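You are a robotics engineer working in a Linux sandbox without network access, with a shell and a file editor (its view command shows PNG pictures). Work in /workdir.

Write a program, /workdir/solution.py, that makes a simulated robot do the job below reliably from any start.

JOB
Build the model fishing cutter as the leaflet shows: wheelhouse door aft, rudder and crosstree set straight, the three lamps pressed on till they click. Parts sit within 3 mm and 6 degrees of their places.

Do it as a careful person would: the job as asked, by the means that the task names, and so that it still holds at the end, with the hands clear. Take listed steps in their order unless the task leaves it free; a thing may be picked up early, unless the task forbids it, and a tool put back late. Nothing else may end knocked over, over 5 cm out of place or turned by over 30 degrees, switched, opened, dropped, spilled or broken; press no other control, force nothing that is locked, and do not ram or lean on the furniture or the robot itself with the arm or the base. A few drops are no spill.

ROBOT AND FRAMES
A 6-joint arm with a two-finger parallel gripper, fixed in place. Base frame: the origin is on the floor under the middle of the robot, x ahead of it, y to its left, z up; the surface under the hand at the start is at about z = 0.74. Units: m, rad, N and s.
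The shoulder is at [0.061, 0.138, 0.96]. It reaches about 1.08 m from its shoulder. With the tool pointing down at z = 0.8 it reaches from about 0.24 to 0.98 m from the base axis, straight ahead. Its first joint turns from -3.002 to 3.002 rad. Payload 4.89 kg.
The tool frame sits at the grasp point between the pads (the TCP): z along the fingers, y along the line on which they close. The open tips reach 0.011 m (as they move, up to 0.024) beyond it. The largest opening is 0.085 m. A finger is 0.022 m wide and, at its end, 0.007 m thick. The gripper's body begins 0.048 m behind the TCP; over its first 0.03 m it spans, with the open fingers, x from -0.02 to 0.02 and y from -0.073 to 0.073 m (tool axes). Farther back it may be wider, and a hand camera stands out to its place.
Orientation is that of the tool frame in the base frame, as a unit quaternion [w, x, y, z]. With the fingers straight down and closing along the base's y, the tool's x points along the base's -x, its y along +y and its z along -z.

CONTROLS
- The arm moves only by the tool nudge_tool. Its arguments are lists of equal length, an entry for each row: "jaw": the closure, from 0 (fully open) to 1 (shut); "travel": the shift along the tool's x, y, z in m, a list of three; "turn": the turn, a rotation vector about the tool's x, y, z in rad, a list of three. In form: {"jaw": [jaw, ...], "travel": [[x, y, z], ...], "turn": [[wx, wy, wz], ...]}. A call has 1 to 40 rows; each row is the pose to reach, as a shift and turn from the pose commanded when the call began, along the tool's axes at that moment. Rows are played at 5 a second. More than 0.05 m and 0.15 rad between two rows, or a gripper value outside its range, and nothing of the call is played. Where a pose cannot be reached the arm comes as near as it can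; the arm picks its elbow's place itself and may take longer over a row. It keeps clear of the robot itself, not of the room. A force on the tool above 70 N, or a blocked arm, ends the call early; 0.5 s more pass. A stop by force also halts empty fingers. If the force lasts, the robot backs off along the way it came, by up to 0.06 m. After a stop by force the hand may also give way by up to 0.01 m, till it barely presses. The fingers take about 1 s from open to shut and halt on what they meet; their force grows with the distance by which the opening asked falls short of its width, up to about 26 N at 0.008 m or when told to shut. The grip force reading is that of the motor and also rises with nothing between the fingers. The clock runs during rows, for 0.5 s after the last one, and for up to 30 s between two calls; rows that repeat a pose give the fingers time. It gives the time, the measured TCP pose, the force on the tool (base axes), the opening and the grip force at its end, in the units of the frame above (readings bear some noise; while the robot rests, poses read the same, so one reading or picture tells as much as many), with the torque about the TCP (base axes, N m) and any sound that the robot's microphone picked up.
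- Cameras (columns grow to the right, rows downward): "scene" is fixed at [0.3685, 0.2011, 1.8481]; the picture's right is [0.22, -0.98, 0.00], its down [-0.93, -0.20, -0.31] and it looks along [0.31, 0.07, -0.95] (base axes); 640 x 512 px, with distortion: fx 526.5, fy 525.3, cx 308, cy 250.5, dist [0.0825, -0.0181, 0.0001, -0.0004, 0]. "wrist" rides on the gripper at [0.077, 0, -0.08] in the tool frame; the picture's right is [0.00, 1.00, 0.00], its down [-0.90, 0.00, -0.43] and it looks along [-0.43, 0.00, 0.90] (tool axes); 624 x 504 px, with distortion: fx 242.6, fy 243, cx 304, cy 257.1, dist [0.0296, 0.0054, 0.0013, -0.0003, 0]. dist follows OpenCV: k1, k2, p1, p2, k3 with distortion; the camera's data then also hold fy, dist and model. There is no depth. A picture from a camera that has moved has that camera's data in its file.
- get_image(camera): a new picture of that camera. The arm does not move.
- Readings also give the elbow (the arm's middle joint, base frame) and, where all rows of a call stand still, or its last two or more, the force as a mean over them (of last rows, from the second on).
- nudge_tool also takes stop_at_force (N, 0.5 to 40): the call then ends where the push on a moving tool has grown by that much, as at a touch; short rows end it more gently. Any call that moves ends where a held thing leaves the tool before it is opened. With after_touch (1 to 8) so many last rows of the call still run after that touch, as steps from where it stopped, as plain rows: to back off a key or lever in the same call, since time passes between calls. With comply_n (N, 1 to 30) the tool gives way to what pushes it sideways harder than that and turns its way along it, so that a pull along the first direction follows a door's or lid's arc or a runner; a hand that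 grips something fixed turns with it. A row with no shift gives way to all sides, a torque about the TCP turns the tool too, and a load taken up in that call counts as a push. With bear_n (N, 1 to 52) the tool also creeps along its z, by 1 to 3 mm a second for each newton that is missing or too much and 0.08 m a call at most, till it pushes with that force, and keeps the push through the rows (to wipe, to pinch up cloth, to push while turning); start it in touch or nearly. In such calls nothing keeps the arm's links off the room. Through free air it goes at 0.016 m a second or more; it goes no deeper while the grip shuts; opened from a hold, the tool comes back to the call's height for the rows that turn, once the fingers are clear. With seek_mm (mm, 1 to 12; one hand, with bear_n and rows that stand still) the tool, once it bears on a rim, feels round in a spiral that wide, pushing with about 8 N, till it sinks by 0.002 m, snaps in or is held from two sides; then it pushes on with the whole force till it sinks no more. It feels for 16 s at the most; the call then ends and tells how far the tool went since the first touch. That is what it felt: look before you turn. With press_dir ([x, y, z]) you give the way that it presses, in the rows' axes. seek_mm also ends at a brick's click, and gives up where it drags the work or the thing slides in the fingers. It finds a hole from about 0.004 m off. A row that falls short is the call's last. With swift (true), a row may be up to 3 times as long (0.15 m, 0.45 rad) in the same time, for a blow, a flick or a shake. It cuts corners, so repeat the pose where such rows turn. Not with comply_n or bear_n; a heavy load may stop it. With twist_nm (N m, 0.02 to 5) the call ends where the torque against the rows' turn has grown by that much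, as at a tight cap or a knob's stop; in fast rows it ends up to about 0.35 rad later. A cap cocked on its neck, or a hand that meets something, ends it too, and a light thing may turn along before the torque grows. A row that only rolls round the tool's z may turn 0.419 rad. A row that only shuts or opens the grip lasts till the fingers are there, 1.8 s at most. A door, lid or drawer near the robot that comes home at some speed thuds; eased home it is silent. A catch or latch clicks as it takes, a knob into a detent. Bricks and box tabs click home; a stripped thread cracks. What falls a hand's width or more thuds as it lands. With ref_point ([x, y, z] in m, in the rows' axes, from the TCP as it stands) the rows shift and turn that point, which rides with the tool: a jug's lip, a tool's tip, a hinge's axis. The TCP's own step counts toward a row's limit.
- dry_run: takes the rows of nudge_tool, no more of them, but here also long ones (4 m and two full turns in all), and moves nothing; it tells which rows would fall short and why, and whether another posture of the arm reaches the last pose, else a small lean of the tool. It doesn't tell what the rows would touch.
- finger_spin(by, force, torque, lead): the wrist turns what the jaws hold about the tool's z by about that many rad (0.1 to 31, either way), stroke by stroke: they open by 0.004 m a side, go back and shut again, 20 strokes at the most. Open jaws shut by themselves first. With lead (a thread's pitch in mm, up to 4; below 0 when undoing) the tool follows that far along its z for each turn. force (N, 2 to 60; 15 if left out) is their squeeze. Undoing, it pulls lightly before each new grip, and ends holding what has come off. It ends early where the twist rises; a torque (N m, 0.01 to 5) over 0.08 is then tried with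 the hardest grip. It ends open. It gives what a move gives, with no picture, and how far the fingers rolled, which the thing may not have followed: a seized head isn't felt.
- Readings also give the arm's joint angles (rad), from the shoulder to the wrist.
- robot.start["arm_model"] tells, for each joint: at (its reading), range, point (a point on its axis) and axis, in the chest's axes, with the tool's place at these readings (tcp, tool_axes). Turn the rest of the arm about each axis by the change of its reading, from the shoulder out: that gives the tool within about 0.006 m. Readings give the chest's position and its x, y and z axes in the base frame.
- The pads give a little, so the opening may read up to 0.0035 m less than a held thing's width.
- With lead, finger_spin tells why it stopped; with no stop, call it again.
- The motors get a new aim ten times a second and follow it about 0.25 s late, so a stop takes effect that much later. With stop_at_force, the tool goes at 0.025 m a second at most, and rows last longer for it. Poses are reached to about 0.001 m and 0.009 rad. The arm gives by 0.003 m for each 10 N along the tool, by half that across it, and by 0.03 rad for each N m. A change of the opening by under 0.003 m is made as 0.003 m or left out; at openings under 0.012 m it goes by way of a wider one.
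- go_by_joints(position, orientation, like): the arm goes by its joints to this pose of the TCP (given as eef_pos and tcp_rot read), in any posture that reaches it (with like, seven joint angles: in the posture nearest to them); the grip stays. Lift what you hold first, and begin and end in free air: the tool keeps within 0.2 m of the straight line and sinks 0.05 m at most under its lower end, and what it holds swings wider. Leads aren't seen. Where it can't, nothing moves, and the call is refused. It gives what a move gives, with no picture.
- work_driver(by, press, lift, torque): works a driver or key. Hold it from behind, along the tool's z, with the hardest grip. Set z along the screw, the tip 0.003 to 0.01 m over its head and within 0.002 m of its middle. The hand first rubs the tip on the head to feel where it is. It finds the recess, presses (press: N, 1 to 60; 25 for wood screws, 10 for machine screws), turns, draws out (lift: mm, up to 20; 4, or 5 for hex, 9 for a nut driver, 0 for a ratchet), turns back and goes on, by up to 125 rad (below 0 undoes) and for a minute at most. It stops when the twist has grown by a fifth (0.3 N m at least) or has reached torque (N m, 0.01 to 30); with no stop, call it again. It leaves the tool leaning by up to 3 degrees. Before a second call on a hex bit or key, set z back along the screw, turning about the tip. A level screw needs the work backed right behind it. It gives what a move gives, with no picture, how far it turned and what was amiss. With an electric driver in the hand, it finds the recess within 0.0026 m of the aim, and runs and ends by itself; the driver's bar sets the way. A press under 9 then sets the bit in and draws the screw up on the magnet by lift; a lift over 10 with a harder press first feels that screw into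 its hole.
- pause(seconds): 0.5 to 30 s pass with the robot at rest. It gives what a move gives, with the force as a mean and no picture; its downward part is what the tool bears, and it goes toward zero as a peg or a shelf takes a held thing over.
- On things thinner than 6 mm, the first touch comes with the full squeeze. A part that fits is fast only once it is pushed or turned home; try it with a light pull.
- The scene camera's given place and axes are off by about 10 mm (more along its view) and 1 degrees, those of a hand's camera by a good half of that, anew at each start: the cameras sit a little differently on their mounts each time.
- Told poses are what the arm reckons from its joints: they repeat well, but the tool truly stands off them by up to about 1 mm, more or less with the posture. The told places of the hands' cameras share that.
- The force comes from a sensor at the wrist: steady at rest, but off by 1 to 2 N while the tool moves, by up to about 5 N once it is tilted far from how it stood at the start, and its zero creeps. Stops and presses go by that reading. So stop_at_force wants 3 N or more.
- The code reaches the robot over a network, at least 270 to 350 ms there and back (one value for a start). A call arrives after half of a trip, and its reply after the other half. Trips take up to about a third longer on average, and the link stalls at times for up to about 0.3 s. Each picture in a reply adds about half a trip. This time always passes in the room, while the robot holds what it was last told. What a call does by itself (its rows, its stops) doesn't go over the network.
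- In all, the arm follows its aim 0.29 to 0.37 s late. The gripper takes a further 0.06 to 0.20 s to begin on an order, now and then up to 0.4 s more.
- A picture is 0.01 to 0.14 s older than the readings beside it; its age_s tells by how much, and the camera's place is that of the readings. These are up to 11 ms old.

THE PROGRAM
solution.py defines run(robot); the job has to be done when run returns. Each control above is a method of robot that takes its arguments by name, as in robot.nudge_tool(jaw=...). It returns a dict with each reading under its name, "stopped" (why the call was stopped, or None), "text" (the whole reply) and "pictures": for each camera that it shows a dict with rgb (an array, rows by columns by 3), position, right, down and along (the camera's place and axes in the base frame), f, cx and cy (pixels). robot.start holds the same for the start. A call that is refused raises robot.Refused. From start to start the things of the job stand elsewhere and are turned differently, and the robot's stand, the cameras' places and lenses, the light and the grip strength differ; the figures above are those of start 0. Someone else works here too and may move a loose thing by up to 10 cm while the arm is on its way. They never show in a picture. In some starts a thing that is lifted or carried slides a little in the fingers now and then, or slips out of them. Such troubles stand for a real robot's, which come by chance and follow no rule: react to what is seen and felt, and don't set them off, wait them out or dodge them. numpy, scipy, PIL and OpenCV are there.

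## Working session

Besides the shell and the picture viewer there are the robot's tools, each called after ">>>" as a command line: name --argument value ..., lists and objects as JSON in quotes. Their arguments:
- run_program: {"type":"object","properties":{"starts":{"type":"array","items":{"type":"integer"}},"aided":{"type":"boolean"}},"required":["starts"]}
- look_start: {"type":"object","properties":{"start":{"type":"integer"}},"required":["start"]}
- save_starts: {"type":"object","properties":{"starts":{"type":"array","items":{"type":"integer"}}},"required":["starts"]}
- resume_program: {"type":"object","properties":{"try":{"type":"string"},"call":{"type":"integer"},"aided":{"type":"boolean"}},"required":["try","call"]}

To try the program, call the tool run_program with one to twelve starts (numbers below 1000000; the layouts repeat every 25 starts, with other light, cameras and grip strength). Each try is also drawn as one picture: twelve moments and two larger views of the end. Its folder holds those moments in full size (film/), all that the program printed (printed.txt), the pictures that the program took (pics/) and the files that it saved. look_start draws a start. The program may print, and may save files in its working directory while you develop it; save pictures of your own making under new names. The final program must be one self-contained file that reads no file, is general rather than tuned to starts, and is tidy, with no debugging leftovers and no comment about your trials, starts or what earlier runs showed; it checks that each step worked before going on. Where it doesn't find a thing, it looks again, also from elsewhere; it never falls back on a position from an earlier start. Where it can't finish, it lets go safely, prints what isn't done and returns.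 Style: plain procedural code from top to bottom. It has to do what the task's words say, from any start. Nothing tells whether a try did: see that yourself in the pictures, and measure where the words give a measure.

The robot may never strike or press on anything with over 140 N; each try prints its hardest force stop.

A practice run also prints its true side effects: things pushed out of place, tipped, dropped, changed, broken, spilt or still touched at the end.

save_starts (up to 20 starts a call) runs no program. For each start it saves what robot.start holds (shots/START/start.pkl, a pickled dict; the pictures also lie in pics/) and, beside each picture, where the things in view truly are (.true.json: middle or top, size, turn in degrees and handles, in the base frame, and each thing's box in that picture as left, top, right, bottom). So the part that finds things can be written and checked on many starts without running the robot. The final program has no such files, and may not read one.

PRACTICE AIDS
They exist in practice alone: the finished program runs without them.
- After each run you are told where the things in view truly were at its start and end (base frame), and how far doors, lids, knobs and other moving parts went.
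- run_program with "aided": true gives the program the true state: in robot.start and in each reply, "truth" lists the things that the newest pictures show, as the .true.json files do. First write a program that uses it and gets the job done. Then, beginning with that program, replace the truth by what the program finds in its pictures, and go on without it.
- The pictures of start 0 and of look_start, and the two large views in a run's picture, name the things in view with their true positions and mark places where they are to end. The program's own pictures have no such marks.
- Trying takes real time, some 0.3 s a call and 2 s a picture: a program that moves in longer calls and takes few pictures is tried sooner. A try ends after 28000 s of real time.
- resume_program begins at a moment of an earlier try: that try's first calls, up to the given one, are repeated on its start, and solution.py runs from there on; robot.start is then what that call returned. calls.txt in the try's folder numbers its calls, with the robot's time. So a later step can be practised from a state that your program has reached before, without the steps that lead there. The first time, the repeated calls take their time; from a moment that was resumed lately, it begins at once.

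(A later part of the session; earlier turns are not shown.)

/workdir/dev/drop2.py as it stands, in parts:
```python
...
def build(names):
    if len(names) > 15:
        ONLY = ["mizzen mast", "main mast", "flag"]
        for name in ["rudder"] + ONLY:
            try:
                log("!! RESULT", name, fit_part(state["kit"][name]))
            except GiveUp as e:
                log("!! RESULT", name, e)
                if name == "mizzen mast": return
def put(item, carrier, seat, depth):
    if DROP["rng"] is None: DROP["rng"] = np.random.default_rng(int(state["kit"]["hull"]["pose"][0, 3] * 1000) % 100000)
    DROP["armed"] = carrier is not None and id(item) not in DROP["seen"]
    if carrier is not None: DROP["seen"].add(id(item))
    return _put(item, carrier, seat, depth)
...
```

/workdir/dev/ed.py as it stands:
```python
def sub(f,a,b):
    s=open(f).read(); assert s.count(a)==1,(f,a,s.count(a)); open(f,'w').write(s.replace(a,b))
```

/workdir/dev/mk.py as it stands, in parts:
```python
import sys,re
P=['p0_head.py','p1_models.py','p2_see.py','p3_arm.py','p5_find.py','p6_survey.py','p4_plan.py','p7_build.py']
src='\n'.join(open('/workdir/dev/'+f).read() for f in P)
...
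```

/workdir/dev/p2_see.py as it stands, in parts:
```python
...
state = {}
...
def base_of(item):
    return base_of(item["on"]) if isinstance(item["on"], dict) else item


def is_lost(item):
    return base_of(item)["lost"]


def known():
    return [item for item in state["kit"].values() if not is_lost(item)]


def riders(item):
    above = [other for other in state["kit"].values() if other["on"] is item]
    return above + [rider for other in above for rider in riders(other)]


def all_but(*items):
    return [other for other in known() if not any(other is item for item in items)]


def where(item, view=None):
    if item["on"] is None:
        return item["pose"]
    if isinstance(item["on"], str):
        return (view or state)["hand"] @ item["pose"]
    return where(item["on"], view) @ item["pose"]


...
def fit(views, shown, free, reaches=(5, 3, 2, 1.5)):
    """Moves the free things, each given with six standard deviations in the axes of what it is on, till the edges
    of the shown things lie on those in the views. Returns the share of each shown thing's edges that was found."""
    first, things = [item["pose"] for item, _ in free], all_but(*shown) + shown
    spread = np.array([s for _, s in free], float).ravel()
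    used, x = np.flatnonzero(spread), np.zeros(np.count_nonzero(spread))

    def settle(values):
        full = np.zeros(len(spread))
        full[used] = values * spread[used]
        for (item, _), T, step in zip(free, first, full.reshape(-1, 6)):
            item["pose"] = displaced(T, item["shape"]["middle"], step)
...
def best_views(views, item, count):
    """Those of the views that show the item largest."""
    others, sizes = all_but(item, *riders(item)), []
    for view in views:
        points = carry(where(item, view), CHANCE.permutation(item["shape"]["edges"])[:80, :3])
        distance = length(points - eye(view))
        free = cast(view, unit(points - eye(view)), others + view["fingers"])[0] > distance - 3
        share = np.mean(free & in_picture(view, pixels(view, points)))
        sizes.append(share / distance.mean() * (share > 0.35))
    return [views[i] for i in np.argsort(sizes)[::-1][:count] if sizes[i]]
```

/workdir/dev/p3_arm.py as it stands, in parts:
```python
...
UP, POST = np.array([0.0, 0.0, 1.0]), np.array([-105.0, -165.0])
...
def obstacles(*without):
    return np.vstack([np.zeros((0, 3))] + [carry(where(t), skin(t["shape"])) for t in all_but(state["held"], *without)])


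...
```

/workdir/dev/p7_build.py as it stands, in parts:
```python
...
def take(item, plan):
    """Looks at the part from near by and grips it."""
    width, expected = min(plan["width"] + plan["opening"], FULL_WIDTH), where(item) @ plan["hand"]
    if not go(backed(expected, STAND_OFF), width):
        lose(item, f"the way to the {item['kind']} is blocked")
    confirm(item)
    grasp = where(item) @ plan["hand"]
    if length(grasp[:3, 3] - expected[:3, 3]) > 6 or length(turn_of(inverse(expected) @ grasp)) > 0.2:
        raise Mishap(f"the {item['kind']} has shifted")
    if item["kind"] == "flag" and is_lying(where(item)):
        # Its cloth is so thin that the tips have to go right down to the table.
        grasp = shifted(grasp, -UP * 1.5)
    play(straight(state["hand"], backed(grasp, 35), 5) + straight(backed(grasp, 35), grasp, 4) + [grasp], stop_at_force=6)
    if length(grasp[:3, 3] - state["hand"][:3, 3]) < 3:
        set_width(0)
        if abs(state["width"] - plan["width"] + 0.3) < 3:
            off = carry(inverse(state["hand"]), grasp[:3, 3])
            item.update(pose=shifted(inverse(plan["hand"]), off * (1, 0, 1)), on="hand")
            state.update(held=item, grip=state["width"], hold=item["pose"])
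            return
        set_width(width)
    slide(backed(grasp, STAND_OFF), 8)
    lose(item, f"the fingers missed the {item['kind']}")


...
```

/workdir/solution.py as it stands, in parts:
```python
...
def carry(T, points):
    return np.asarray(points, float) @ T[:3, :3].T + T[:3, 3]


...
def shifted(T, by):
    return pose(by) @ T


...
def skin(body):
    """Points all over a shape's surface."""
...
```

>>> run_program --starts '[56,27,33,61]' --aided true

```text
start 56: the program ran to its end; ended at 975 s after 286 calls; force stops 0; side effects: none; picture: runs/023_start56/film.png
truly, at the start (base frame, m): cutter hull middle [0.396, -0.692, 0.821], turned -139.0 degrees; engine casing middle [0.242, -0.977, 0.76], turned 132.0 degrees; wheelhouse middle [0.054, -0.708, 0.76], turned -54.0 degrees; wheelhouse roof middle [0.106, -0.916, 0.744], turned 146.0 degrees; funnel middle [0.215, -0.69, 0.764], turned -147.0 degrees; fish hatch middle [0.127, -0.785, 0.755], turned 29.0 degrees; lifebuoy middle [0.306, -0.553, 0.745], turned 131.0 degrees; fish box middle [0.458, -0.799, 0.751], turned 64.0 degrees; fish box middle [0.037, -1.001, 0.751], turned 33.0 degrees; capstan middle [0.37, -0.908, 0.752], turned 31.0 degrees; main mast middle [0.668, -0.541, 0.822], turned -128.0 degrees; crosstree middle [-0.033, -0.825, 0.744], turned -123.0 degrees; mizzen mast middle [0.644, -0.479, 0.82], turned -128.0 degrees; danish flag middle [0.59, -0.457, 0.782], turned -128.0 degrees; rudder middle [0.546, -0.42, 0.792], turned -128.0 degrees; red side lamp middle [0.514, -0.778, 0.747], turned -7.0 degrees
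truly, at the end (base frame, m): cutter hull middle [0.396, -0.692, 0.821], turned -139.0 degrees; engine casing middle [0.242, -0.977, 0.76], turned 132.0 degrees; wheelhouse middle [0.054, -0.708, 0.76], turned -54.0 degrees; wheelhouse roof middle [0.106, -0.916, 0.744], turned 146.0 degrees; funnel middle [0.215, -0.69, 0.764], turned -147.0 degrees; fish hatch middle [0.127, -0.785, 0.755], turned 29.0 degrees; lifebuoy middle [0.306, -0.553, 0.745], turned 131.0 degrees; fish box middle [0.458, -0.799, 0.751], turned 64.0 degrees; fish box middle [0.037, -1.001, 0.751], turned 33.0 degrees; capstan middle [0.37, -0.908, 0.752], turned 31.0 degrees; main mast middle [0.323, -0.755, 0.892], turned -53.0 degrees; crosstree middle [-0.033, -0.825, 0.744], turned -123.0 degrees; mizzen mast middle [0.537, -0.569, 0.89], turned -139.0 degrees; danish flag middle [0.528, -0.576, 0.957], turned -139.0 degrees; rudder middle [0.556, -0.552, 0.798], turned -137.0 degrees; red side lamp middle [0.514, -0.778, 0.747], turned -7.0 degrees
Not done (not as it should be): casing, wheelhouse, funnel, roof, green lamp, red lamp, hatch, box, capstan, upper box, lifebuoy, crosstree, yellow lamp.
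30 !! TEST DROP rudder [ 555. -552.  887.]; 32 !! mishap: the rudder slipped out; 70 !! RESULT rudder True; 76 !! TEST DROP mizzen mast [ 644. -480.  914.]; 78 !! mishap: the mizzen mast slipped out; 126 !! RESULT mizzen mast True; 133 !! TEST DROP main mast [ 542. -648.  930.]; 135 !! mishap: the main mast slipped out; 175 !! RESULT main mast True; 183 !! TEST DROP flag [ 543. -548.  991.]; 185 !! mishap: the flag slipped out; 207 !! mishap: the flag was set aside; 285 !! RESULT flag True
calls 286 sim 974 real 1334

start 27: the program ran to its end; ended at 1137 s after 299 calls; force stops 0; side effects: none; picture: runs/023_start27/film.png
truly, at the start (base frame, m): cutter hull middle [0.477, -0.639, 0.821], turned -31.0 degrees; engine casing middle [0.089, -0.861, 0.76], turned 150.0 degrees; wheelhouse middle [0.229, -0.621, 0.76], turned 91.0 degrees; wheelhouse roof middle [0.281, -0.772, 0.744], turned 141.0 degrees; funnel middle [0.319, -0.688, 0.764], turned 54.0 degrees; fish hatch middle [0.133, -0.974, 0.755], turned -137.0 degrees; lifebuoy middle [0.495, -0.299, 0.745], turned 164.0 degrees; fish box middle [0.249, -0.903, 0.751], turned -126.0 degrees; fish box middle [0.267, -0.482, 0.751], turned -152.0 degrees; capstan middle [0.463, -0.855, 0.752], turned 0.0 degrees; main mast middle [0.719, -0.589, 0.822], turned -159.0 degrees; crosstree middle [0.192, -0.832, 0.744], turned -64.0 degrees; mizzen mast middle [0.73, -0.523, 0.82], turned -159.0 degrees; danish flag middle [0.695, -0.477, 0.782], turned -159.0 degrees; rudder middle [0.676, -0.423, 0.792], turned -159.0 degrees; red side lamp middle [0.552, -0.327, 0.747], turned -19.0 degrees
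truly, at the end (base frame, m): cutter hull middle [0.477, -0.639, 0.821], turned -31.0 degrees; engine casing middle [0.089, -0.861, 0.76], turned 150.0 degrees; wheelhouse middle [0.229, -0.621, 0.76], turned 91.0 degrees; wheelhouse roof middle [0.281, -0.772, 0.744], turned 141.0 degrees; funnel middle [0.319, -0.688, 0.764], turned 54.0 degrees; fish hatch middle [0.133, -0.974, 0.755], turned -137.0 degrees; lifebuoy middle [0.495, -0.299, 0.745], turned 164.0 degrees; fish box middle [0.249, -0.903, 0.751], turned -126.0 degrees; fish box middle [0.267, -0.482, 0.751], turned -152.0 degrees; main mast middle [0.559, -0.689, 0.892], turned -112.0 degrees; crosstree middle [0.192, -0.832, 0.744], turned -64.0 degrees; mizzen mast middle [0.316, -0.542, 0.89], turned -31.0 degrees; danish flag middle [0.326, -0.548, 0.957], turned -32.0 degrees; rudder middle [0.295, -0.53, 0.798], turned -30.0 degrees; red side lamp middle [0.552, -0.327, 0.747], turned -19.0 degrees; green side lamp middle [0.337, -0.432, 0.747], turned 157.0 degrees
Not done (not as it should be): casing, wheelhouse, funnel, roof, green lamp, red lamp, hatch, box, capstan, upper box, lifebuoy, crosstree, yellow lamp.
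30 !! TEST DROP rudder [ 678. -421.  886.]; 32 !! mishap: the rudder slipped out; 58 !! RESULT rudder True; 65 !! TEST DROP mizzen mast [ 716. -525. 1003.]; 67 !! mishap: the mizzen mast slipped out; 82 !! mishap: the fingers missed the mizzen mast; 98 !! mishap: the fingers missed the mizzen mast; 137 !! RESULT mizzen mast True; 144 !! TEST DROP main mast [ 689. -611.  898.]; 146 !! mishap: the main mast slipped out; 183 !! RESULT main mast True; 187 !! mishap: the flag has shifted; 196 !! TEST DROP flag [ 696. -470.  844.]; 198 !! mishap: the flag slipped out; 216 !! mishap: the fingers missed the flag; 234 !! mishap: the fingers missed the flag; 252 !! mishap: the fingers missed the flag; 298 !! RESULT flag True
calls 299 sim 1137 real 1457

start 33: the program ran to its end; ended at 887 s after 227 calls; force stops 0; side effects: none; picture: runs/023_start33/film.png
truly, at the start (base frame, m): cutter hull middle [0.457, -0.638, 0.821], turned 43.0 degrees; engine casing middle [0.292, -0.88, 0.76], turned -146.0 degrees; wheelhouse middle [-0.014, -0.876, 0.76], turned 158.0 degrees; wheelhouse roof middle [0.22, -0.622, 0.744], turned 150.0 degrees; funnel middle [0.685, -0.552, 0.764], turned 18.0 degrees; fish hatch middle [0.19, -0.841, 0.755], turned 90.0 degrees; lifebuoy middle [0.445, -0.309, 0.745], turned -120.0 degrees; fish box middle [0.135, -0.785, 0.751], turned 133.0 degrees; fish box middle [0.449, -0.829, 0.751], turned -103.0 degrees; capstan middle [0.488, -0.365, 0.752], turned -53.0 degrees; main mast middle [0.739, -0.472, 0.822], turned -158.0 degrees; crosstree middle [0.169, -0.731, 0.744], turned -143.0 degrees; mizzen mast middle [0.749, -0.406, 0.82], turned -158.0 degrees; danish flag middle [0.714, -0.36, 0.782], turned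 -158.0 degrees; rudder middle [0.694, -0.306, 0.792], turned -158.0 degrees; red side lamp middle [0.212, -0.54, 0.747], turned 160.0 degrees
truly, at the end (base frame, m): cutter hull middle [0.457, -0.638, 0.821], turned 43.0 degrees; engine casing middle [0.292, -0.88, 0.76], turned -146.0 degrees; wheelhouse middle [-0.014, -0.876, 0.76], turned 158.0 degrees; wheelhouse roof middle [0.22, -0.622, 0.744], turned 150.0 degrees; funnel middle [0.685, -0.552, 0.764], turned 18.0 degrees; fish hatch middle [0.19, -0.841, 0.755], turned 90.0 degrees; lifebuoy middle [0.445, -0.309, 0.745], turned -120.0 degrees; fish box middle [0.135, -0.785, 0.751], turned 133.0 degrees; fish box middle [0.449, -0.829, 0.751], turned -103.0 degrees; capstan middle [0.488, -0.365, 0.752], turned -53.0 degrees; main mast middle [0.527, -0.572, 0.892], turned 148.0 degrees; crosstree middle [0.169, -0.731, 0.744], turned -143.0 degrees; mizzen mast middle [0.318, -0.764, 0.89], turned 43.0 degrees; danish flag middle [0.325, -0.755, 0.957], turned 41.0 degrees; rudder middle [0.3, -0.782, 0.798], turned 43.0 degrees; red side lamp middle [0.212, -0.54, 0.747], turned 160.0 degrees
Not done (not as it should be): casing, wheelhouse, funnel, roof, green lamp, red lamp, hatch, box, capstan, upper box, lifebuoy, crosstree, yellow lamp.
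28 !! TEST DROP rudder [ 690. -334.  977.]; 30 !! mishap: the rudder slipped out; 68 !! RESULT rudder True; 75 !! TEST DROP mizzen mast [ 739. -430. 1004.]; 77 !! mishap: the mizzen mast slipped out; 94 !! mishap: the fingers missed the mizzen mast; 144 !! RESULT mizzen mast True; 151 !! TEST DROP main mast [ 671. -516.  928.]; 153 !! mishap: the main mast slipped out; 177 !! RESULT main mast True; 185 !! TEST DROP flag [ 712. -373.  996.]; 187 !! mishap: the flag slipped out; 226 !! RESULT flag True
calls 227 sim 887 real 1216

start 61: the program ran to its end; ended at 1190 s after 309 calls; force stops 0; side effects: none; picture: runs/023_start61/film.png
truly, at the start (base frame, m): cutter hull middle [0.713, -0.132, 0.821], turned -90.0 degrees; engine casing middle [0.713, -0.476, 0.76], turned 34.0 degrees; wheelhouse middle [0.54, -0.253, 0.76], turned -28.0 degrees; wheelhouse roof middle [0.859, -0.339, 0.744], turned 68.0 degrees; funnel middle [0.48, -0.404, 0.764], turned -137.0 degrees; fish hatch middle [0.582, -0.351, 0.755], turned -123.0 degrees; lifebuoy middle [0.824, -0.074, 0.745], turned 170.0 degrees; fish box middle [0.568, -0.461, 0.751], turned 114.0 degrees; fish box middle [0.891, -0.129, 0.751], turned 158.0 degrees; capstan middle [0.558, 0.012, 0.752], turned -140.0 degrees; main mast middle [0.657, 0.21, 0.822], turned -73.0 degrees; crosstree middle [0.547, -0.592, 0.744], turned 161.0 degrees; mizzen mast middle [0.592, 0.226, 0.82], turned -73.0 degrees; danish flag middle [0.543, 0.195, 0.782], turned -73.0 degrees; rudder middle [0.488, 0.18, 0.792], turned -73.0 degrees; red side lamp middle [0.461, -0.293, 0.747], turned 27.0 degrees
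truly, at the end (base frame, m): cutter hull middle [0.713, -0.132, 0.821], turned -90.0 degrees; engine casing middle [0.713, -0.476, 0.76], turned 34.0 degrees; wheelhouse middle [0.54, -0.253, 0.76], turned -28.0 degrees; wheelhouse roof middle [0.859, -0.339, 0.744], turned 68.0 degrees; funnel middle [0.48, -0.404, 0.764], turned -137.0 degrees; fish hatch middle [0.582, -0.351, 0.755], turned -123.0 degrees; lifebuoy middle [0.824, -0.074, 0.745], turned 170.0 degrees; fish box middle [0.568, -0.461, 0.751], turned 114.0 degrees; fish box middle [0.891, -0.129, 0.751], turned 158.0 degrees; capstan middle [0.558, 0.012, 0.752], turned -140.0 degrees; main mast middle [0.713, -0.228, 0.892], turned 150.0 degrees; crosstree middle [0.547, -0.592, 0.744], turned 161.0 degrees; mizzen mast middle [0.712, 0.055, 0.89], turned -90.0 degrees; danish flag middle [0.712, 0.044, 0.956], turned -91.0 degrees; rudder middle [0.714, 0.08, 0.798], turned -95.0 degrees; red side lamp middle [0.461, -0.293, 0.747], turned 27.0 degrees
Not done (not as it should be): casing, wheelhouse, funnel, roof, green lamp, red lamp, hatch, box, capstan, upper box, lifebuoy, crosstree, yellow lamp.
29 !! TEST DROP rudder [587. 150. 947.]; 31 !! mishap: the rudder slipped out; 70 !! RESULT rudder True; 77 !! TEST DROP mizzen mast [ 639.  174. 1004.]; 79 !! mishap: the mizzen mast slipped out; 103 !! RESULT mizzen mast True; 110 !! TEST DROP main mast [ 674.  176. 1067.]; 112 !! mishap: the main mast slipped out; 187 !! mishap: the main mast was set aside; 211 !! RESULT main mast True; 219 !! TEST DROP flag [572. 178. 921.]; 221 !! mishap: the flag slipped out; 242 !! mishap: the flag slipped out; 261 !! mishap: the flag slipped out; 308 !! RESULT flag True
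calls 309 sim 1190 real 1586
```

```bash
cd /workdir/runs; grep -vE "^ *[0-9]+ +[0-9]+ {8}" 023_start61/log.txt | awk '$1>=52 && $1<=72' | cut -c1-190; echo; grep -vE "^ *[0-9]+ +[0-9]+ {8}" 023_start61/log.txt | awk '$1>=230 && $1<=290' | grep -vE "  go |play [0-9]+  \[" | cut -c1-200; cd ../dev; cat t18.py; python t18.py 023_start61 rudder | tail -22
```

```text
  52  214    play 3 {'stop_at_force': 5} [0.  0.  0.1] [ 0.5 -2.4  0.6] 12.1   
  53  217    play 17 {'stop_at_force': 4} [ 0.3 -0.6 10.4] [ 0.7 -2.3  1.6] 12.1 stopped in row 10: the force on the tool changed by as much as was asked; the commanded pose now lies on the 
  53  217   lowered [ 0.32 -0.64 -0.43]
  54  219    play 4  [-0.1  0.   0.1] [ 0.2 -2.4  0.4] 21.1   
  55  221    play 6  [0.4 0.9 0. ] [-0.2 -2.4  0.1] 20.7   
  56  221   confirm rudder 0.83 [ 0.87 -0.18  0.34 -0.   -0.   -0.06]
  56  221 == rudder attempt 2
  56  221   off seat [116.62 -21.36   0.     1.58] False
  56  221   plan hull (np.float64(0.83), 11.6, 'lean', array([0., 0.]), array([823.26, 101.43, 795.43,   0.  ,   0.  , 179.94])) cpu 398
  56  221   hold 11.6 [ -8.    0.   27.9 180.   -0.    0. ]
  56  221   go [831. 101. 873.] height 875 spare 10.0 [12, 20]
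  57  227    play 20  [-0.1 -0.4 -0.6] [-0.3 -0.5 -0.1] 27.3   
  58  227   confirm rudder 0.94 [-0.83 -0.36  0.01 -0.   -0.   -0.19]
  59  231    play 13 {'stop_at_force': 6} [0.3 0.4 0.5] [-0.3 -0.7  0.1] 26.9   
  60  234    play 4  [0. 0. 0.] [-0.3 -0.6 -0.2] 12.1   
  61  236    play 6  [-0.1  0.   0. ] [ 0.4 -0.7  0. ] 12.1   
  61  236   go [714.  68. 904.] height 949 spare 2.0 [-2, 1]
  62  243    play 29  [-0.1 -0.3  0.2] [ 0.5 -0.3 -0.1] 12.1   
  63  246    play 4 {'stop_at_force': 12} [ 0.6 -0.2 -0.2] [-0.1 -1.2 -0.3] 12.1   
  64  249    play 8 {'stop_at_force': 5} [-0.5  0.1 -0.1] [-0.2 -0.4 -0.1] 12.1   
  65  249   base hull 0.82 [ 0.97 -1.23 -0.11  0.    0.   -0.1 ]
  65  249   hover rudder 0.69 [-0.   0.1  0.1] [ 0.16 -0.24  0.11]
  66  251    play 3 {'stop_at_force': 5} [ 0.2 -0.4 -0.3] [-0.3 -0.6 -0.3] 12.1   
  67  257    play 30 {'stop_at_force': 4} [-0.1  0.1 10.6] [ 0.6 -1.7  0.5] 12.1 stopped in row 23: the force on the tool changed by as much as was asked; the commanded pose now lies on the 
  67  257   lowered [-0.02  0.02  0.39]
  68  259    play 4  [0.  0.7 0.2] [-0.3 -1.3  0. ] 21.1   
  69  261    play 7  [-0.2 -0.1 -0.6] [ 0.3 -0.7  0. ] 21.1   
  70  261   base hull 0.83 [-0.16  0.38 -0.27  0.    0.    0.01]
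  70  261   confirm rudder 0.95 [-1.2  -0.43 -0.68 -0.08 -1.65  0.09]
  70  261 == rudder attempt 3
  70  261   off seat [ 1.27 -0.68  0.03  0.  ] False
  70  261 !! RESULT rudder True
  70  261 == mizzen mast attempt 0
  70  261   off seat [204.14 -69.7    0.02   0.29] False
  70  261   plan hull (np.float64(0.61), 11.6, 'lean', array([1., 0.]), array([604.26, 192.11, 752.72,  -0.91,  -1.23, -73.11])) cpu 442
  70  261   hold 11.6 [ -0.   -0.  115.4   0.  180.    0. ]
  70  261   go [603. 196. 918.] height 955 spare 2.0 [20, 9]
  71  268    play 22  [0.4 0.6 0.2] [-0.2 -0.9 -0.2] 27.3   
  72  271    play 9  [-0.3 -0.6  0.2] [-0.1 -0.5  0.5] 27.3   

 231  854  stock hull 2 0.37
 231  854  stock rack 3 0.78
 231  854  stock casing 2 0.61
 231  854  stock wheelhouse 1 0.89
 231  854  stock funnel 1 0.9
 231  854  stock green lamp 2 0.74
 231  854  stock red lamp 1 0.93
 231  854  stock hatch 1 0.7
 231  854  stock box 1 0.39
 231  854  stock capstan 3 0.78
 231  854  stock box 1 0.81
 231  854  stock lifebuoy 2 0.52
 231  854  stock yellow lamp 3 0.79
 231  854  locate hull 0.71 [ 714.92 -133.36  740.8     0.      0.    -89.82]
 231  854  locate flag 0.94 [624.42   9.19 747.73 -80.1   54.54 -64.82]
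 231  854  locate box 0 [ 892.85 -127.94  740.8     0.      0.    -21.12]
 231  854   off seat [  91.71 -193.95    1.58    0.25] False
 231  854   plan None (np.float64(16.24), 49.3, 'lean', array([23., 23.]), array([624.42,   9.19, 747.73, -80.1 ,  54.54, -64.82])) cpu 1167
 231  854   hold 49.3 [-15.01 -20.21  13.73 -56.66  49.74  84.8 ]
 236  900   confirm flag 0.84 [-0.22 -0.29 -1.59 -0.05  0.35 -0.  ]
 237  906    play 19 {'stop_at_force': 6} [ 0.1 -0.5  0.1] [ 0.2 -1.8 -0.3] 64.0   
 240  914    play 1 {'stop_at_force': 12} [-0.3 -0.  -0.1] [ 0.  -2.  -0.6] 49.1   
 242  922 !! mishap: the flag slipped out
 243  924 == flag attempt 2
 253  967  stock hull 1 0.43
 253  967  stock rack 3 0.81
 253  967  stock wheelhouse 1 0.76
 253  967  stock funnel 1 1.0
 253  967  stock roof 1 0.96
 253  967  stock green lamp 3 0.72
 253  967  stock red lamp 1 0.9
 253  967  stock hatch 1 0.67
 253  967  stock capstan 2 0.82
 253  967  stock box 1 0.71
 253  967  stock lifebuoy 1 0.88
 253  967  stock yellow lamp 2 0.78
 253  967  locate flag 0.87 [750.71 429.71 747.73 -85.02 -31.26  19.53]
 253  967  locate box 0.79 [ 892.64 -127.69  740.8     0.      0.    -20.45]
 253  967   off seat [ 407.86 -192.7     1.56    2.15] False
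 253  967   plan mizzen mast (np.float64(10.31), 49.3, 'lean', array([60., 31.]), array([750.71, 429.71, 747.73, -85.02, -31.26,  19.53])) cpu 1307
 253  967   hold 49.3 [ -15.47  -16.6    27.65 -118.13  103.69   31.65]
 257 1001   confirm flag 0.77 [-1.48  0.28  0.2  -0.13  0.95  0.  ]
 258 1007    play 19 {'stop_at_force': 6} [ 0.6 -0.1  0.3] [-0.4 -2.1 -0.6] 64.4   
 261 1015 !! mishap: the flag slipped out
 262 1017 == flag attempt 3
 271 1057  stock hull 1 0.41
 271 1057  stock rack 3 0.81
 271 1057  stock wheelhouse 1 0.69
 271 1057  stock funnel 1 1.0
 271 1057  stock roof 1 0.93
 271 1057  stock green lamp 3 0.7
 271 1057  stock red lamp 1 0.92
 271 1057  stock hatch 1 0.65
 271 1057  stock box 2 0.77
 271 1057  stock capstan 2 0.79
 271 1057  stock box 1 0.74
 271 1057  stock lifebuoy 1 0.81
 271 1057  stock yellow lamp 2 0.79
 271 1057  locate hull 0.6 [ 714.95 -131.3   740.8     0.      0.    -89.98]
 271 1057  locate flag 0.92 [787.38 294.55 747.73  60.96 -76.02 -67.13]
 271 1057   off seat [ 280.85 -194.16    1.56    0.07] False
 271 1057   plan None (np.float64(12.77), 49.3, 'lean', array([45., 43.]), array([787.38, 294.55, 747.73,  60.96, -76.02, -67.13])) cpu 1432
 271 1057   hold 49.3 [ -15.15   19.21   30.48   93.27 -106.26   38.63]
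 276 1105   confirm flag 0.8 [-0.6  -0.08 -0.27  0.29  2.15 -0.  ]
 277 1110    play 19 {'stop_at_force': 6} [-0.1 -0.1  0.3] [ 0.  -3.  -0.3] 56.9   
 281 1125    play 8 {'stop_at_force': 5} [ 0.  -0.5 -0.1] [-1.1 -1.5 -0.8] 49.5   
 282 1126    play 3 {'stop_at_force': 5} [-0.3  0.6  0.2] [-0.5 -1.6 -0.7] 49.5   
 283 1129    play 17 {'stop_at_force': 4} [ 0.6 -0.5 10.7] [-0.5 -2.1  0.3] 49.5 stopped in row 10: the force on the tool changed by as much as was asked; the commanded pose now lies on the row's line
 283 1129   lowered [ 0.59 -0.47  0.05]
 288 1137   confirm flag 0.63 [-0.11  4.31 -0.78  0.24  0.06  2.12]
 288 1137 == flag attempt 4
 288 1137   off seat [ 371.37 -197.46    0.1     0.83] False
 288 1137   plan mizzen mast (np.float64(1.1), 14, 'lean', array([7., 1.]), array([561.9 , 360.88, 740.92,  -0.76,  -6.72, -42.82])) cpu 1517
 288 1137   hold 14 [  -0.     -0.     34.38   -0.   -180.     -0.  ]
exec(open('h.py').read())
r=sys.argv[1]; last={}
for f in sorted(glob.glob('/workdir/runs/%s/v*.pkl'%r)):
    d=pickle.load(open(f,'rb')); out=[]
    for u in d['truth']:
        k=u['name']
        if k=='fish box': continue
        x=np.r_[np.array(u['centre'])*1000,u['yaw'],u['tilt']]
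        if k in last and k in sys.argv[2:] and np.abs(x-last[k]).max()>1.5: out.append((k,x.round().tolist()))
        last[k]=x
    if out: print(f[-8:-4],out)
0034 [('rudder', [617.0, -67.0, 760.0, 118.0, 113.0])]
0056 [('rudder', [844.0, 103.0, 777.0, 180.0, 0.0])]
0065 [('rudder', [712.0, 82.0, 832.0, -90.0, 0.0])]
0070 [('rudder', [712.0, 81.0, 798.0, -90.0, 3.0])]
0116 [('rudder', [713.0, 81.0, 798.0, -94.0, 3.0])]
```

```bash
cd /workdir/runs; grep -vE "^ *[0-9]+ +[0-9]+ {8}" 023_start27/log.txt | awk '($1>=74 && $1<=120) || ($1>=205 && $1<=280)' | grep -vE "  go |play [0-9]+  \[.* 85.2" | cut -c1-200; echo; grep -vE "^ *[0-9]+ +[0-9]+ {8}" 023_start33/log.txt | awk '($1>=84 && $1<=125)' | grep -vE "  go |play [0-9]+  \[.* 85.2" | cut -c1-200
```

```text
  75  264    play 36  [-0.1  0.1  0.1] [0.5 0.  0.5] 85.1   
  76  264  stock hull 1 0.62
  76  264  stock rack 3 0.55
  76  264  stock roof 1 0.97
  76  264  stock green lamp 2 0.71
  76  264  stock red lamp 3 0.78
  76  264  stock box 1 0.78
  76  264  stock capstan 2 0.75
  76  264  stock box 1 0.87
  76  264  stock lifebuoy 2 0.79
  76  264  stock crosstree 1 0.72
  76  264  stock yellow lamp 3 0.76
  76  264  locate mizzen mast 0.69 [ 670.84 -465.74  757.62   55.59   91.87   96.92]
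  76  264   off seat [338.41 -63.74   1.57   2.69] False
  76  264   plan None (np.float64(15.71), 5.8, 'lean', array([6., 3.]), array([ 670.84, -465.74,  757.62,   55.59,   91.87,   96.92])) cpu 448
  76  264   hold 5.8 [  0.4   19.72 130.    69.28  69.28 -69.28]
  77  289    play 16  [ 0.1 -0.2 -0.1] [-0.1 -0.3  0. ] 20.7   
  78  289   confirm mizzen mast 0.76 [ 0.16  1.38 -0.2  -0.07 -0.15 -0.74]
  79  293    play 13 {'stop_at_force': 6} [-0.3  0.4  0.6] [-0.1 -0.1  0.4] 20.7   
  80  295    play 4  [0.  0.  0.2] [-0.1 -0.5  0.4] 12.0   
  81  297    play 4  [ 0.   0.  -0.1] [-0.1 -0.2  0.4] 20.7   
  82  300    play 8  [ 0.7 -0.9 -0.2] [ 0.   0.  -0.4] 20.7   
  82  300 !! mishap: the fingers missed the mizzen mast
  83  302    play 4  [0.  0.4 0. ] [-0.2 -0.1 -0.5] 20.7   
  83  302 == mizzen mast attempt 2
  84  310    play 35  [-0.1  0.  -0.4] [ 0.3  0.1 -0.1] 84.8   
  85  316    play 29  [ 0.1 -0.7  0.8] [ 0.3 -0.1 -0.6] 84.8   
  87  322    play 20  [-0.4 -0.3 -0.8] [-0.9 -0.3 -1.4] 84.8   
  89  329    play 30  [0.  0.4 0.4] [ 1.   0.5 -1.7] 84.8   
  91  338    play 36  [ 0.6  0.1 -0.8] [ 0.6 -0.1 -0.2] 84.8   
  92  338  stock hull 1 0.71
  92  338  stock rack 3 0.53
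  92  338  stock roof 1 0.96
  92  338  stock green lamp 2 0.75
  92  338  stock red lamp 3 0.74
  92  338  stock capstan 2 0.68
  92  338  stock box 1 0.85
  92  338  stock lifebuoy 3 0.75
  92  338  stock crosstree 1 0.75
  92  338  stock yellow lamp 3 0.78
  92  338  locate mizzen mast 0.67 [ 671.42 -466.92  756.74   51.18   93.22   95.57]
  92  338   off seat [338.57 -64.61   1.57   2.72] False
  92  338   plan None (np.float64(15.98), 5.8, 'lean', array([2., 3.]), array([ 671.42, -466.92,  756.74,   51.18,   93.22,   95.57])) cpu 537
  92  338   hold 5.8 [  0.21  19.73 130.02  69.28  69.28 -69.28]
  93  365    play 15  [-1.3 -0.5  0.6] [ 0.4 -0.2  0.3] 21.3   
  94  365   confirm mizzen mast 0.8 [-0.23  1.93  0.17  0.11  0.03 -0.19]
  95  369    play 13 {'stop_at_force': 6} [0.8 0.4 0.2] [ 0.4 -0.6 -0.1] 21.3   
  96  371    play 4  [0. 0. 0.] [ 0.4 -0.1 -0.1] 0.0   
  97  373    play 4  [0.  0.  0.1] [ 0.3 -0.4 -0.2] 20.7   
  98  376    play 8  [-0.2 -0.1 -0.4] [-0.1  0.  -0.6] 20.7   
  98  376 !! mishap: the fingers missed the mizzen mast
  99  377    play 4  [ 0.  -0.1  0.1] [ 0.5  0.  -0.3] 20.7   
  99  377 == mizzen mast attempt 3
 100  385    play 34  [0.6 0.3 0.6] [ 0.3  0.2 -0.8] 84.8   
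 101  392    play 28  [ 0.4  0.1 -0.4] [0.2 0.  0. ] 84.8   
 103  397    play 20  [-0.1  0.3 -0.3] [-0.7 -0.6 -0.9] 84.8   
 105  405    play 30  [-0.1 -0.   0.4] [ 0.5  0.5 -1.3] 84.8   
 107  414    play 36  [ 0.1 -0.1  0.4] [0.7 0.  0.2] 84.8   
 108  414  stock hull 1 0.71
 108  414  stock rack 3 0.56
 108  414  stock roof 1 0.93
 108  414  stock green lamp 2 0.82
 108  414  stock red lamp 3 0.77
 108  414  stock box 1 0.66
 108  414  stock capstan 2 0.65
 108  414  stock box 1 0.8
 108  414  stock lifebuoy 3 0.75
 108  414  stock crosstree 1 0.74
 108  414  stock yellow lamp 3 0.8
 108  414  locate mizzen mast 0.7 [ 666.52 -470.33  757.46   50.93   93.53   95.71]
 108  414   off seat [333.25 -63.9    1.57   2.72] False
 108  414   plan None (np.float64(15.97), 5.8, 'lean', array([2., 3.]), array([ 666.52, -470.33,  757.46,   50.93,   93.53,   95.71])) cpu 615
 108  414   hold 5.8 [  0.2   19.73 130.02  69.28 -69.28  69.28]
 109  442    play 36  [ 0.5 -0.4 -0.5] [0.2 0.3 0.4] 21.3   
 110  450    play 36  [-0.4 -0.2  0.4] [ 0.4 -0.1 -0.3] 21.3   
 111  452    play 4  [-0.3  0.1  0.2] [0.7 0.1 0.2] 21.3   
 112  452   confirm mizzen mast 0.7 [ 0.08  1.2   1.08  0.69 -0.08  0.22]
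 113  456    play 14 {'stop_at_force': 6} [ 0.2  0.7 -0.1] [0.6 0.  0.2] 21.3   
 114  458    play 4  [0.  0.  0.1] [ 0.6 -0.1  0.1] 5.9   
 115  460    play 6  [ 0.1 -0.1 -0.2] [-0.1  0.3 -0.4] 5.9   
 116  469    play 38  [-0.6 -0.3  0. ] [ 0.3  0.  -0.5] 5.9   
 117  474    play 22  [ 0.7 -0.2 -0.2] [ 0.3  0.2 -0.7] 5.9   
 118  477    play 8 {'stop_at_force': 5} [-0.2  0.   0.3] [ 0.1  0.4 -0.5] 5.9   
 119  478    play 3 {'stop_at_force': 5} [-0.2  0.2  0. ] [ 0.3  0.1 -0.1] 5.9   
 120  481    play 16 {'stop_at_force': 4} [ 0.6 -0.1 10.6] [-0.2 -0.2 -0.3] 5.9 stopped in row 8: the force on the tool changed by as much as was asked; the commanded pose now lies on the row's line, 
 120  481   lowered [ 0.58 -0.13  0.49]
 206  773    play 38  [ 0.1 -0.3 -0.5] [ 1.4 -0.6  0.1] 84.8   
 207  773  stock hull 2 0.57
 207  773  stock rack 3 0.67
 207  773  stock roof 1 0.97
 207  773  stock green lamp 2 0.75
 207  773  stock red lamp 3 0.78
 207  773  stock box 1 0.71
 207  773  stock capstan 1 0.72
 207  773  stock box 2 0.88
 207  773  stock lifebuoy 3 0.78
 207  773  stock crosstree 1 0.74
 207  773  stock yellow lamp 3 0.81
 207  773  locate flag 0.89 [ 806.38 -380.05  746.23  -41.23  108.11 -112.67]
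 207  773   off seat [ 495.82 -193.23    1.58    2.  ] False
 207  773   plan None (np.float64(14.03), 49.3, 'lean', array([0., 0.]), array([ 806.38, -380.05,  746.23,  -41.23,  108.11, -112.67])) cpu 1049
 207  773   hold 49.3 [-15.36 -17.64  18.   -74.73  65.6   74.73]
 208  800    play 39  [0.3 0.4 0.1] [ 0.6  0.1 -0.1] 64.1   
 209  804    play 15  [-0.3  0.  -0. ] [0.3 0.  0.3] 64.1   
 211  807    play 10  [-0.1  0.1 -0.1] [0.8 0.  0.2] 64.1   
 212  807   confirm flag 0.71 [-0.24 -0.34 -0.7  -0.02  0.11 -0.  ]
 213  812    play 19 {'stop_at_force': 6} [-0.2  0.   0.2] [0.4 0.1 0.5] 64.1   
 214  814    play 4  [-0.2 -2.6 10.8] [-2.5 -0.8  5.5] 13.7 stopped in row 3: the held thing left the tool; the commanded pose is now the measured one  
 215  817    play 4  [ 0.5  0.6 -0.5] [ 0.1  0.  -0.1] 64.1   
 216  819    play 6  [ 0.6  0.  -2.9] [ 0.4 -0.5 -0.4] 64.1   
 216  819 !! mishap: the fingers missed the flag
 217  821    play 4  [ 0.2  0.1 -0.4] [ 0.6 -0.5  0.1] 64.1   
 217  821 == flag attempt 3
 218  829    play 36  [ 0.2  0.2 -0.2] [0.2 0.1 0. ] 84.8   
 220  835    play 20  [-0.5 -0.1  0.1] [-1.2 -0.1 -0.4] 84.8   
 222  842    play 30  [0.  0.  0.5] [ 0.6  0.5 -1. ] 85.1   
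 224  851    play 35  [-1.2  0.3  0.1] [0.5 0.2 0.1] 84.8   
 225  851  stock hull 1 0.56
 225  851  stock rack 3 0.74
 225  851  stock green lamp 1 0.86
 225  851  stock red lamp 3 0.75
 225  851  stock box 1 0.8
 225  851  stock lifebuoy 1 0.75
 225  851  stock yellow lamp 3 0.77
 225  851  locate flag 0.91 [ 819.61 -366.18  746.23  -40.04  109.16 -113.55]
 225  851   off seat [ 513.95 -193.11    1.58    2.03] False
 225  851   plan None (np.float64(15.22), 49.3, 'lean', array([8., 8.]), array([ 819.61, -366.18,  746.23,  -40.04,  109.16, -113.55])) cpu 1120
 225  851   hold 49.3 [-15.19 -18.88  16.54 -68.78  60.38  78.43]
 226  877    play 36  [ 1.1 -0.8  0.1] [ 1.3  0.2 -0.3] 64.1   
 227  882    play 18  [-0.2  0.5 -0.5] [0.6 0.4 0.1] 64.1   
 229  885    play 10  [ 0.  -0.   0.2] [ 0.6  0.2 -0.4] 64.1   
 230  885   confirm flag 0.68 [ 0.12 -0.01 -0.36  0.01 -0.05 -0.  ]
 231  890    play 19 {'stop_at_force': 6} [-0.1 -0.2  0.2] [ 0.9  0.6 -0.3] 64.1   
 232  893    play 4  [-1.4 -3.   8.4] [-6.6 -4.6 15.2] 24.1   
 233  896    play 4  [0.5 0.1 1.1] [ 0.4  0.2 -0.5] 64.7   
 234  899    play 7  [ 0.9  2.8 -9.2] [ 1.1  0.5 -0.3] 64.7   
 234  899 !! mishap: the fingers missed the flag
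 235  900    play 4  [ 0.1  0.  -0.7] [ 0.6  0.3 -0.5] 64.7   
 235  900 == flag attempt 4
 236  909    play 36  [0.2 1.  0.4] [ 0.7  0.6 -0.2] 84.8   
 238  914    play 20  [-0.3 -0.1 -0.5] [-0.5 -0.3 -0.4] 84.8   
 240  922    play 31  [-0.2 -0.5  0.5] [ 0.6  0.2 -1. ] 84.8   
 242  930    play 34  [-0.2  0.5  0.1] [1.3 0.8 0.4] 84.8   
 243  930  stock hull 1 0.55
 243  930  stock rack 3 0.75
 243  930  stock green lamp 1 0.78
 243  930  stock red lamp 3 0.75
 243  930  stock box 1 0.72
 243  930  stock lifebuoy 1 0.74
 243  930  stock yellow lamp 3 0.8
 243  930  locate flag 0.91 [ 832.36 -357.62  746.23  -40.28  108.95 -113.38]
 243  930   off seat [ 528.93 -193.04    1.58    2.02] False
 243  930   plan None (np.float64(15.34), 49.3, 'lean', array([0., 0.]), array([ 832.36, -357.62,  746.23,  -40.28,  108.95, -113.38])) cpu 1207
 243  930   hold 49.3 [-15.36 -17.64  18.   -74.73  65.6   74.73]
 244  956    play 37  [-0.6  0.4  0. ] [1.1 0.4 0.1] 64.7   
 245  961    play 19  [ 0.2 -0.8  0.1] [0.4 0.  0.2] 64.7   
 247  964    play 10  [ 0.   0.1 -0.2] [0.7 0.4 0.2] 64.7   
 248  964   confirm flag 0.67 [-0.1  -0.24 -0.78 -0.06  0.46 -0.  ]
 249  969    play 19 {'stop_at_force': 6} [-0.   0.2  0.4] [0.5 0.  0.5] 64.7   
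 250  972    play 4  [-0.5 -3.1 10.2] [-1.3 -0.4  5.7] 13.7 stopped in row 1: the held thing left the tool; the commanded pose is now the measured one  
 251  975    play 4  [0.2 0.3 0.1] [0.8 0.  0.1] 64.4   
 252  977    play 6  [ 0.6  0.2 -2.3] [ 0.4  0.4 -0.6] 64.4   
 252  977 !! mishap: the fingers missed the flag
 253  979    play 5  [-0.1  0.1 -0.5] [ 0.6  0.  -0.4] 64.4   
 253  979 == flag attempt 5
 254  987    play 36  [0.8 0.8 0.6] [ 0.6 -0.1 -0.4] 85.1   
 256  992    play 20  [-0.6 -0.  -0.2] [-0.6 -0.8  0.1] 85.1   
 258 1000    play 30  [ 0.1  0.2 -0.2] [ 1.   0.2 -1.6] 85.1   
 260 1008    play 35  [-0.2  0.4  0.2] [ 1.1  0.6 -0.2] 85.1   
 261 1008  stock hull 1 0.52
 261 1008  stock rack 3 0.83
 261 1008  stock green lamp 1 0.85
 261 1008  stock red lamp 2 0.87
 261 1008  stock box 1 0.76
 261 1008  stock lifebuoy 1 0.77
 261 1008  stock yellow lamp 3 0.74
 261 1008  locate flag 0.89 [ 847.51 -350.21  746.23  -40.41  108.84 -113.28]
 261 1008   off seat [ 545.78 -192.99    1.58    2.02] False
 261 1008   plan None (np.float64(14.93), 49.3, 'lean', array([8., 8.]), array([ 847.51, -350.21,  746.23,  -40.41,  108.84, -113.28])) cpu 1292
 261 1008   hold 49.3 [-15.19 -18.88  16.54 -68.78  60.38  78.43]
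 262 1032    play 37  [ 0.1 -0.2  0.3] [1. 1. 0.] 64.4   
 263 1037    play 19  [-0.6  1.2 -0.3] [0.8 0.7 0.2] 64.4   
 265 1040    play 10  [ 0.6 -0.2  0.2] [ 0.5  0.2 -0.4] 64.4   
 266 1040   confirm flag 0.76 [-0.31 -0.38 -0.96 -0.08  0.59  0.  ]
 267 1045    play 19 {'stop_at_force': 6} [-0.6 -1.  -0.1] [ 0.5  0.3 -0.4] 64.4   
 268 1047    play 4  [0.  0.  0.3] [ 0.5  0.5 -0.2] 49.3   
 269 1050    play 6  [ 0.4  0.8 -0.3] [ 1.1  0.9 -0.5] 49.3   
 270 1055    play 22  [-0.5 -0.7  0.4] [ 0.4  0.1 -0.4] 49.3   
 271 1057    play 8 {'stop_at_force': 5} [-0.4  0.5 -0.6] [ 0.2 -0.2  0.3] 49.3   
 272 1059    play 3 {'stop_at_force': 5} [ 0.2 -0.6  0.2] [ 0.5 -0.3 -0.5] 49.3   
 273 1062    play 17 {'stop_at_force': 4} [-0.3  0.6 10. ] [0.4 0.1 0.1] 49.3 stopped in row 9: the force on the tool changed by as much as was asked; the commanded pose now lies on the row's line, as
 273 1062   lowered [-0.34  0.64 -0.74]
 274 1064    play 4  [0. 0. 0.] [ 0.6  0.2 -0.1] 58.0   
 275 1066    play 7  [ 0.5 -0.7  0. ] [ 0.4 -0.1 -0.8] 58.0   
 277 1069    play 10  [ 0.1 -0.1 -0.1] [ 0.2 -0.2 -0.4] 58.0   
 278 1069   confirm flag 0.72 [-0.68 -0.28  1.6   0.18 -1.35 -0.  ]
 278 1069 == flag attempt 6
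 278 1069   off seat [ 506.6  -191.71    1.56    0.09] False
 278 1069   plan mizzen mast (np.float64(11.35), 49.3, 'lean', array([60., 30.]), array([ 706.05, -207.22,  746.41,  -89.05,   22.34,  -34.12])) cpu 1373
 278 1069   hold 49.3 [ -15.47  -16.6    27.65 -118.13  103.69   31.65]
 279 1086    play 26  [-0.3 -0.1 -0.2] [ 1.5 -0.1  0.7] 64.7   

  84  329    play 31  [ 0.1  0.2 -0.3] [-1.9  1.3 -0.1] 85.1   
  86  338    play 38  [ 0.  -0.1 -0. ] [ 0.2  0.9 -1.5] 85.1   
  87  338  stock hull 1 0.37
  87  338  stock rack 3 0.76
  87  338  stock casing 1 0.74
  87  338  stock funnel 3 0.92
  87  338  stock roof 1 0.98
  87  338  stock green lamp 2 0.73
  87  338  stock red lamp 1 0.85
  87  338  stock hatch 1 0.27
  87  338  stock box 2 0.73
  87  338  stock capstan 2 0.83
  87  338  stock box 1 0.58
  87  338  stock lifebuoy 2 0.84
  87  338  stock crosstree 1 0.47
  87  338  stock yellow lamp 2 0.84
  87  338  locate hull 0.74 [ 456.95 -639.    740.58    0.      0.     42.69]
  87  338  locate mizzen mast 0.85 [ 848.32 -487.65  746.37  -87.9    24.91  -29.68]
  87  338  locate hatch 0 [ 189.43 -842.42  740.58    0.      0.     90.04]
  87  338   off seat [566.16 -76.21   1.57   1.35] False
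  87  338   plan None None cpu 542
  87  338   hold 74.8 [-32.01 -14.34  48.77 -71.14 -71.14 -68.07]
  88  371    play 36  [ 0.   0.6 -0.1] [-0.3  0.5 -0.3] 81.2   
  89  379    play 36  [-0.3 -0.4  0.3] [ 0.1  0.3 -0.3] 81.2   
  90  379   confirm mizzen mast 0.76 [-0.19 -0.5   0.77 -0.01  0.23  0.  ]
  91  383    play 13 {'stop_at_force': 6} [ 0.6  0.1 -0.3] [0.  0.2 0.2] 81.2   
  92  385    play 4  [ 4.1 -3.  17. ] [-0.7  0.5  4.1] 0.0 stopped in row 1: the held thing left the tool; the commanded pose is now the measured one  
  93  389    play 4  [ 0.   0.  -0.3] [-0.1  0.2  0. ] 80.7   
  94  391    play 6  [-0.7  0.4 -4.1] [ 0.   0.7 -0.3] 80.7   
  94  391 !! mishap: the fingers missed the mizzen mast
  95  393    play 5  [0.3 0.  0.2] [-0.3  0.1 -0.3] 80.7   
  95  393 == mizzen mast attempt 2
  96  396    play 11  [0.7 0.5 0.1] [-0.1 -0.2 -0.4] 85.1   
  98  402    play 20  [-0.1  0.2 -0.2] [-0.4 -0.5  0.2] 85.1   
 100  410    play 31  [-0.2 -0.4  0.4] [-1.9  1.  -0.3] 85.1   
 102  418    play 33  [-0.2 -0.1 -0.6] [-0.1  0.8 -1.2] 85.1   
 103  418  stock hull 1 0.36
 103  418  stock rack 3 0.79
 103  418  stock casing 1 0.67
 103  418  stock funnel 2 0.97
 103  418  stock roof 1 0.96
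 103  418  stock green lamp 1 0.85
 103  418  stock red lamp 1 0.8
 103  418  stock box 1 0.75
 103  418  stock capstan 2 0.86
 103  418  stock box 1 0.48
 103  418  stock lifebuoy 1 0.82
 103  418  stock crosstree 1 0.56
 103  418  stock yellow lamp 1 0.81
 103  418  locate hull 0.73 [ 457.57 -638.47  740.58    0.      0.     42.68]
 103  418  locate mizzen mast 0.86 [ 826.36 -471.51  746.37  -87.91   24.84  -29.6 ]
 103  418  locate hatch 0 [ 189.43 -842.42  740.58    0.      0.     90.04]
 103  418   off seat [553.62 -76.21   1.57   1.35] False
 103  418   plan None (np.float64(18.45), 11.6, 'lean', array([3., 3.]), array([ 826.36, -471.51,  746.37,  -87.91,   24.84,  -29.6 ])) cpu 640
 103  418   hold 11.6 [  0.29 -19.78  32.   -69.28  69.28  69.28]
 104  446    play 13  [ 0.4 -0.2  0.1] [-0.1  0.4 -0.4] 26.8   
 105  446   confirm mizzen mast 0.72 [ 0.02 -0.11  0.04 -0.01  0.24  0.  ]
 106  451    play 14 {'stop_at_force': 6} [-0.1 -0.   0.3] [-0.2  0.3 -0.3] 26.8   
 107  453    play 4  [0.  0.  0.1] [ 0.1  0.2 -0.2] 12.1   
 108  455    play 6  [ 0.1  0.  -0.3] [ 0.1  0.6 -0.5] 12.1   
 109  464    play 39  [-0.5 -0.5 -0.8] [ 0.4 -0.3 -0.6] 12.1   
 110  470    play 23  [-0.   0.6  0.9] [0.4 0.1 0. ] 12.1   
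 111  473    play 8 {'stop_at_force': 5} [-0.4 -0.5 -0.4] [ 0.1 -0.2  0.3] 12.1   
 112  474    play 3 {'stop_at_force': 5} [ 0.6  0.  -0.8] [ 0.  -0.2 -0.1] 12.1   
 113  477    play 16 {'stop_at_force': 4} [-0.6 -0.6 10.5] [-0.4 -0.4  0.8] 12.1 stopped in row 9: the force on the tool changed by as much as was asked; the commanded pose now lies on the row's line,
 113  477   lowered [-0.66 -0.64 -0.31]
 114  479    play 4  [0. 0. 0.] [-0.1  0.1  0.1] 21.6   
 115  481    play 6  [-0.3  0.7  0.4] [ 0.  -0.5  0. ] 21.6   
 116  481   confirm mizzen mast 0.84 [ 0.26 -0.17  1.9   0.   -0.03  0.  ]
 116  481 == mizzen mast attempt 3
 116  481   off seat [373.24 -76.02   1.57   1.67] False
 116  481   plan rack (np.float64(16.43), 5.8, 'lean', array([60., 30.]), array([ 453.4 , -386.37,  746.56,  -36.17, -102.99,  100.86])) cpu 712
 116  481   hold 5.8 [   0.54  -17.07  142.42 -110.4   110.4    29.58]
 117  496    play 21  [ 1.2 -0.2 -0.3] [-3.   0.3  1. ] 21.6   
 118  496   confirm mizzen mast 0.89 [ 0.61 -0.15  0.57  0.01 -0.25  0.  ]
 119  500    play 13 {'stop_at_force': 6} [-0.8 -0.3  0.1] [-3.4  0.   0.7] 21.6   
 120  502    play 4  [ 0.  -0.1  0.1] [-3.2  0.1  0.7] 5.9   
 121  504    play 6  [-0.1  0.1 -0.4] [-3.   0.6  0.6] 5.9   
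 122  512    play 31  [ 0.4 -0.2 -0.3] [-1.8  1.8 -1.4] 5.9   
 123  514    play 8 {'stop_at_force': 5} [ 0.3 -0.2 -0.1] [-1.2  1.8 -1.3] 5.9   
 124  514   base rack 0.72 [ 0.15  0.73 -0.09  0.    0.   -0.04]
 124  514   hover mizzen mast 0.58 [-1.3  0.3 -0.5] [-0.07 -1.07  0.48]
 125  516    play 3 {'stop_at_force': 5} [-0.9  0.3 -0.1] [-1.4  1.8 -1.4] 5.9   
```

```bash
cd /workdir/dev; cat > e5.py <<'E'
from ed import sub
sub('p7_build.py','''grasp = shifted(grasp, -UP * 1.5)''','''grasp = shifted(grasp, -UP * 3)''')
sub('p3_arm.py','''    return np.vstack([np.zeros((0, 3))] + [carry(where(t), skin(t["shape"])) for t in all_but(state["held"], *without)])
''','''    """Points on all other things. One that was merely not seen again is taken to be where it was."""
    standing = [item for item in state["kit"].values() if not (is_lost(item) and base_of(item)["fell"])]
    return np.vstack([carry(where(item), skin(item["shape"])) for item in all_but(standing, state["held"], *without)])
''')
sub('p2_see.py','''def all_but(*items):
    return [other for other in known() if''','''def all_but(things, *items):
    return [other for other in things if''')
sub('p2_see.py','all_but(*shown)','all_but(known(), *shown)')
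sub('p2_see.py','all_but(item, *riders(item))','all_but(known(), item, *riders(item))')
sub('h.py','all_but(*shown)','all_but(known(),*shown)')
E
python e5.py; grep -n "all_but" p[0-9]*.py
sed -e 's/        ONLY = .*/        ONLY = ["casing", "wheelhouse", "roof", "green lamp", "mizzen mast", "main mast", "flag", "crosstree", "yellow lamp"]/' -e 's/for name in \["rudder"\] + ONLY/for name in ONLY/' -e 's/DROP\["armed"\] = carrier is not None and id/DROP["armed"] = item["kind"] == "flag" and carrier is not None and id/' drop2.py > drop3.py; cat >> drop3.py <<'E'
def click_on(item):
    item["clicked"] = "snap" in state["sounds"]
E
python mk.py; cat drop3.py >> ../solution.py
```

```text
p2_see.py:31:def all_but(things, *items):
p2_see.py:159:    first, things = [item["pose"] for item, _ in free], all_but(known(), *shown) + shown
p2_see.py:207:    others, sizes = all_but(known(), item, *riders(item)), []
p3_arm.py:106:    return np.vstack([carry(where(item), skin(item["shape"])) for item in all_but(standing, state["held"], *without)])
1767 lines
```

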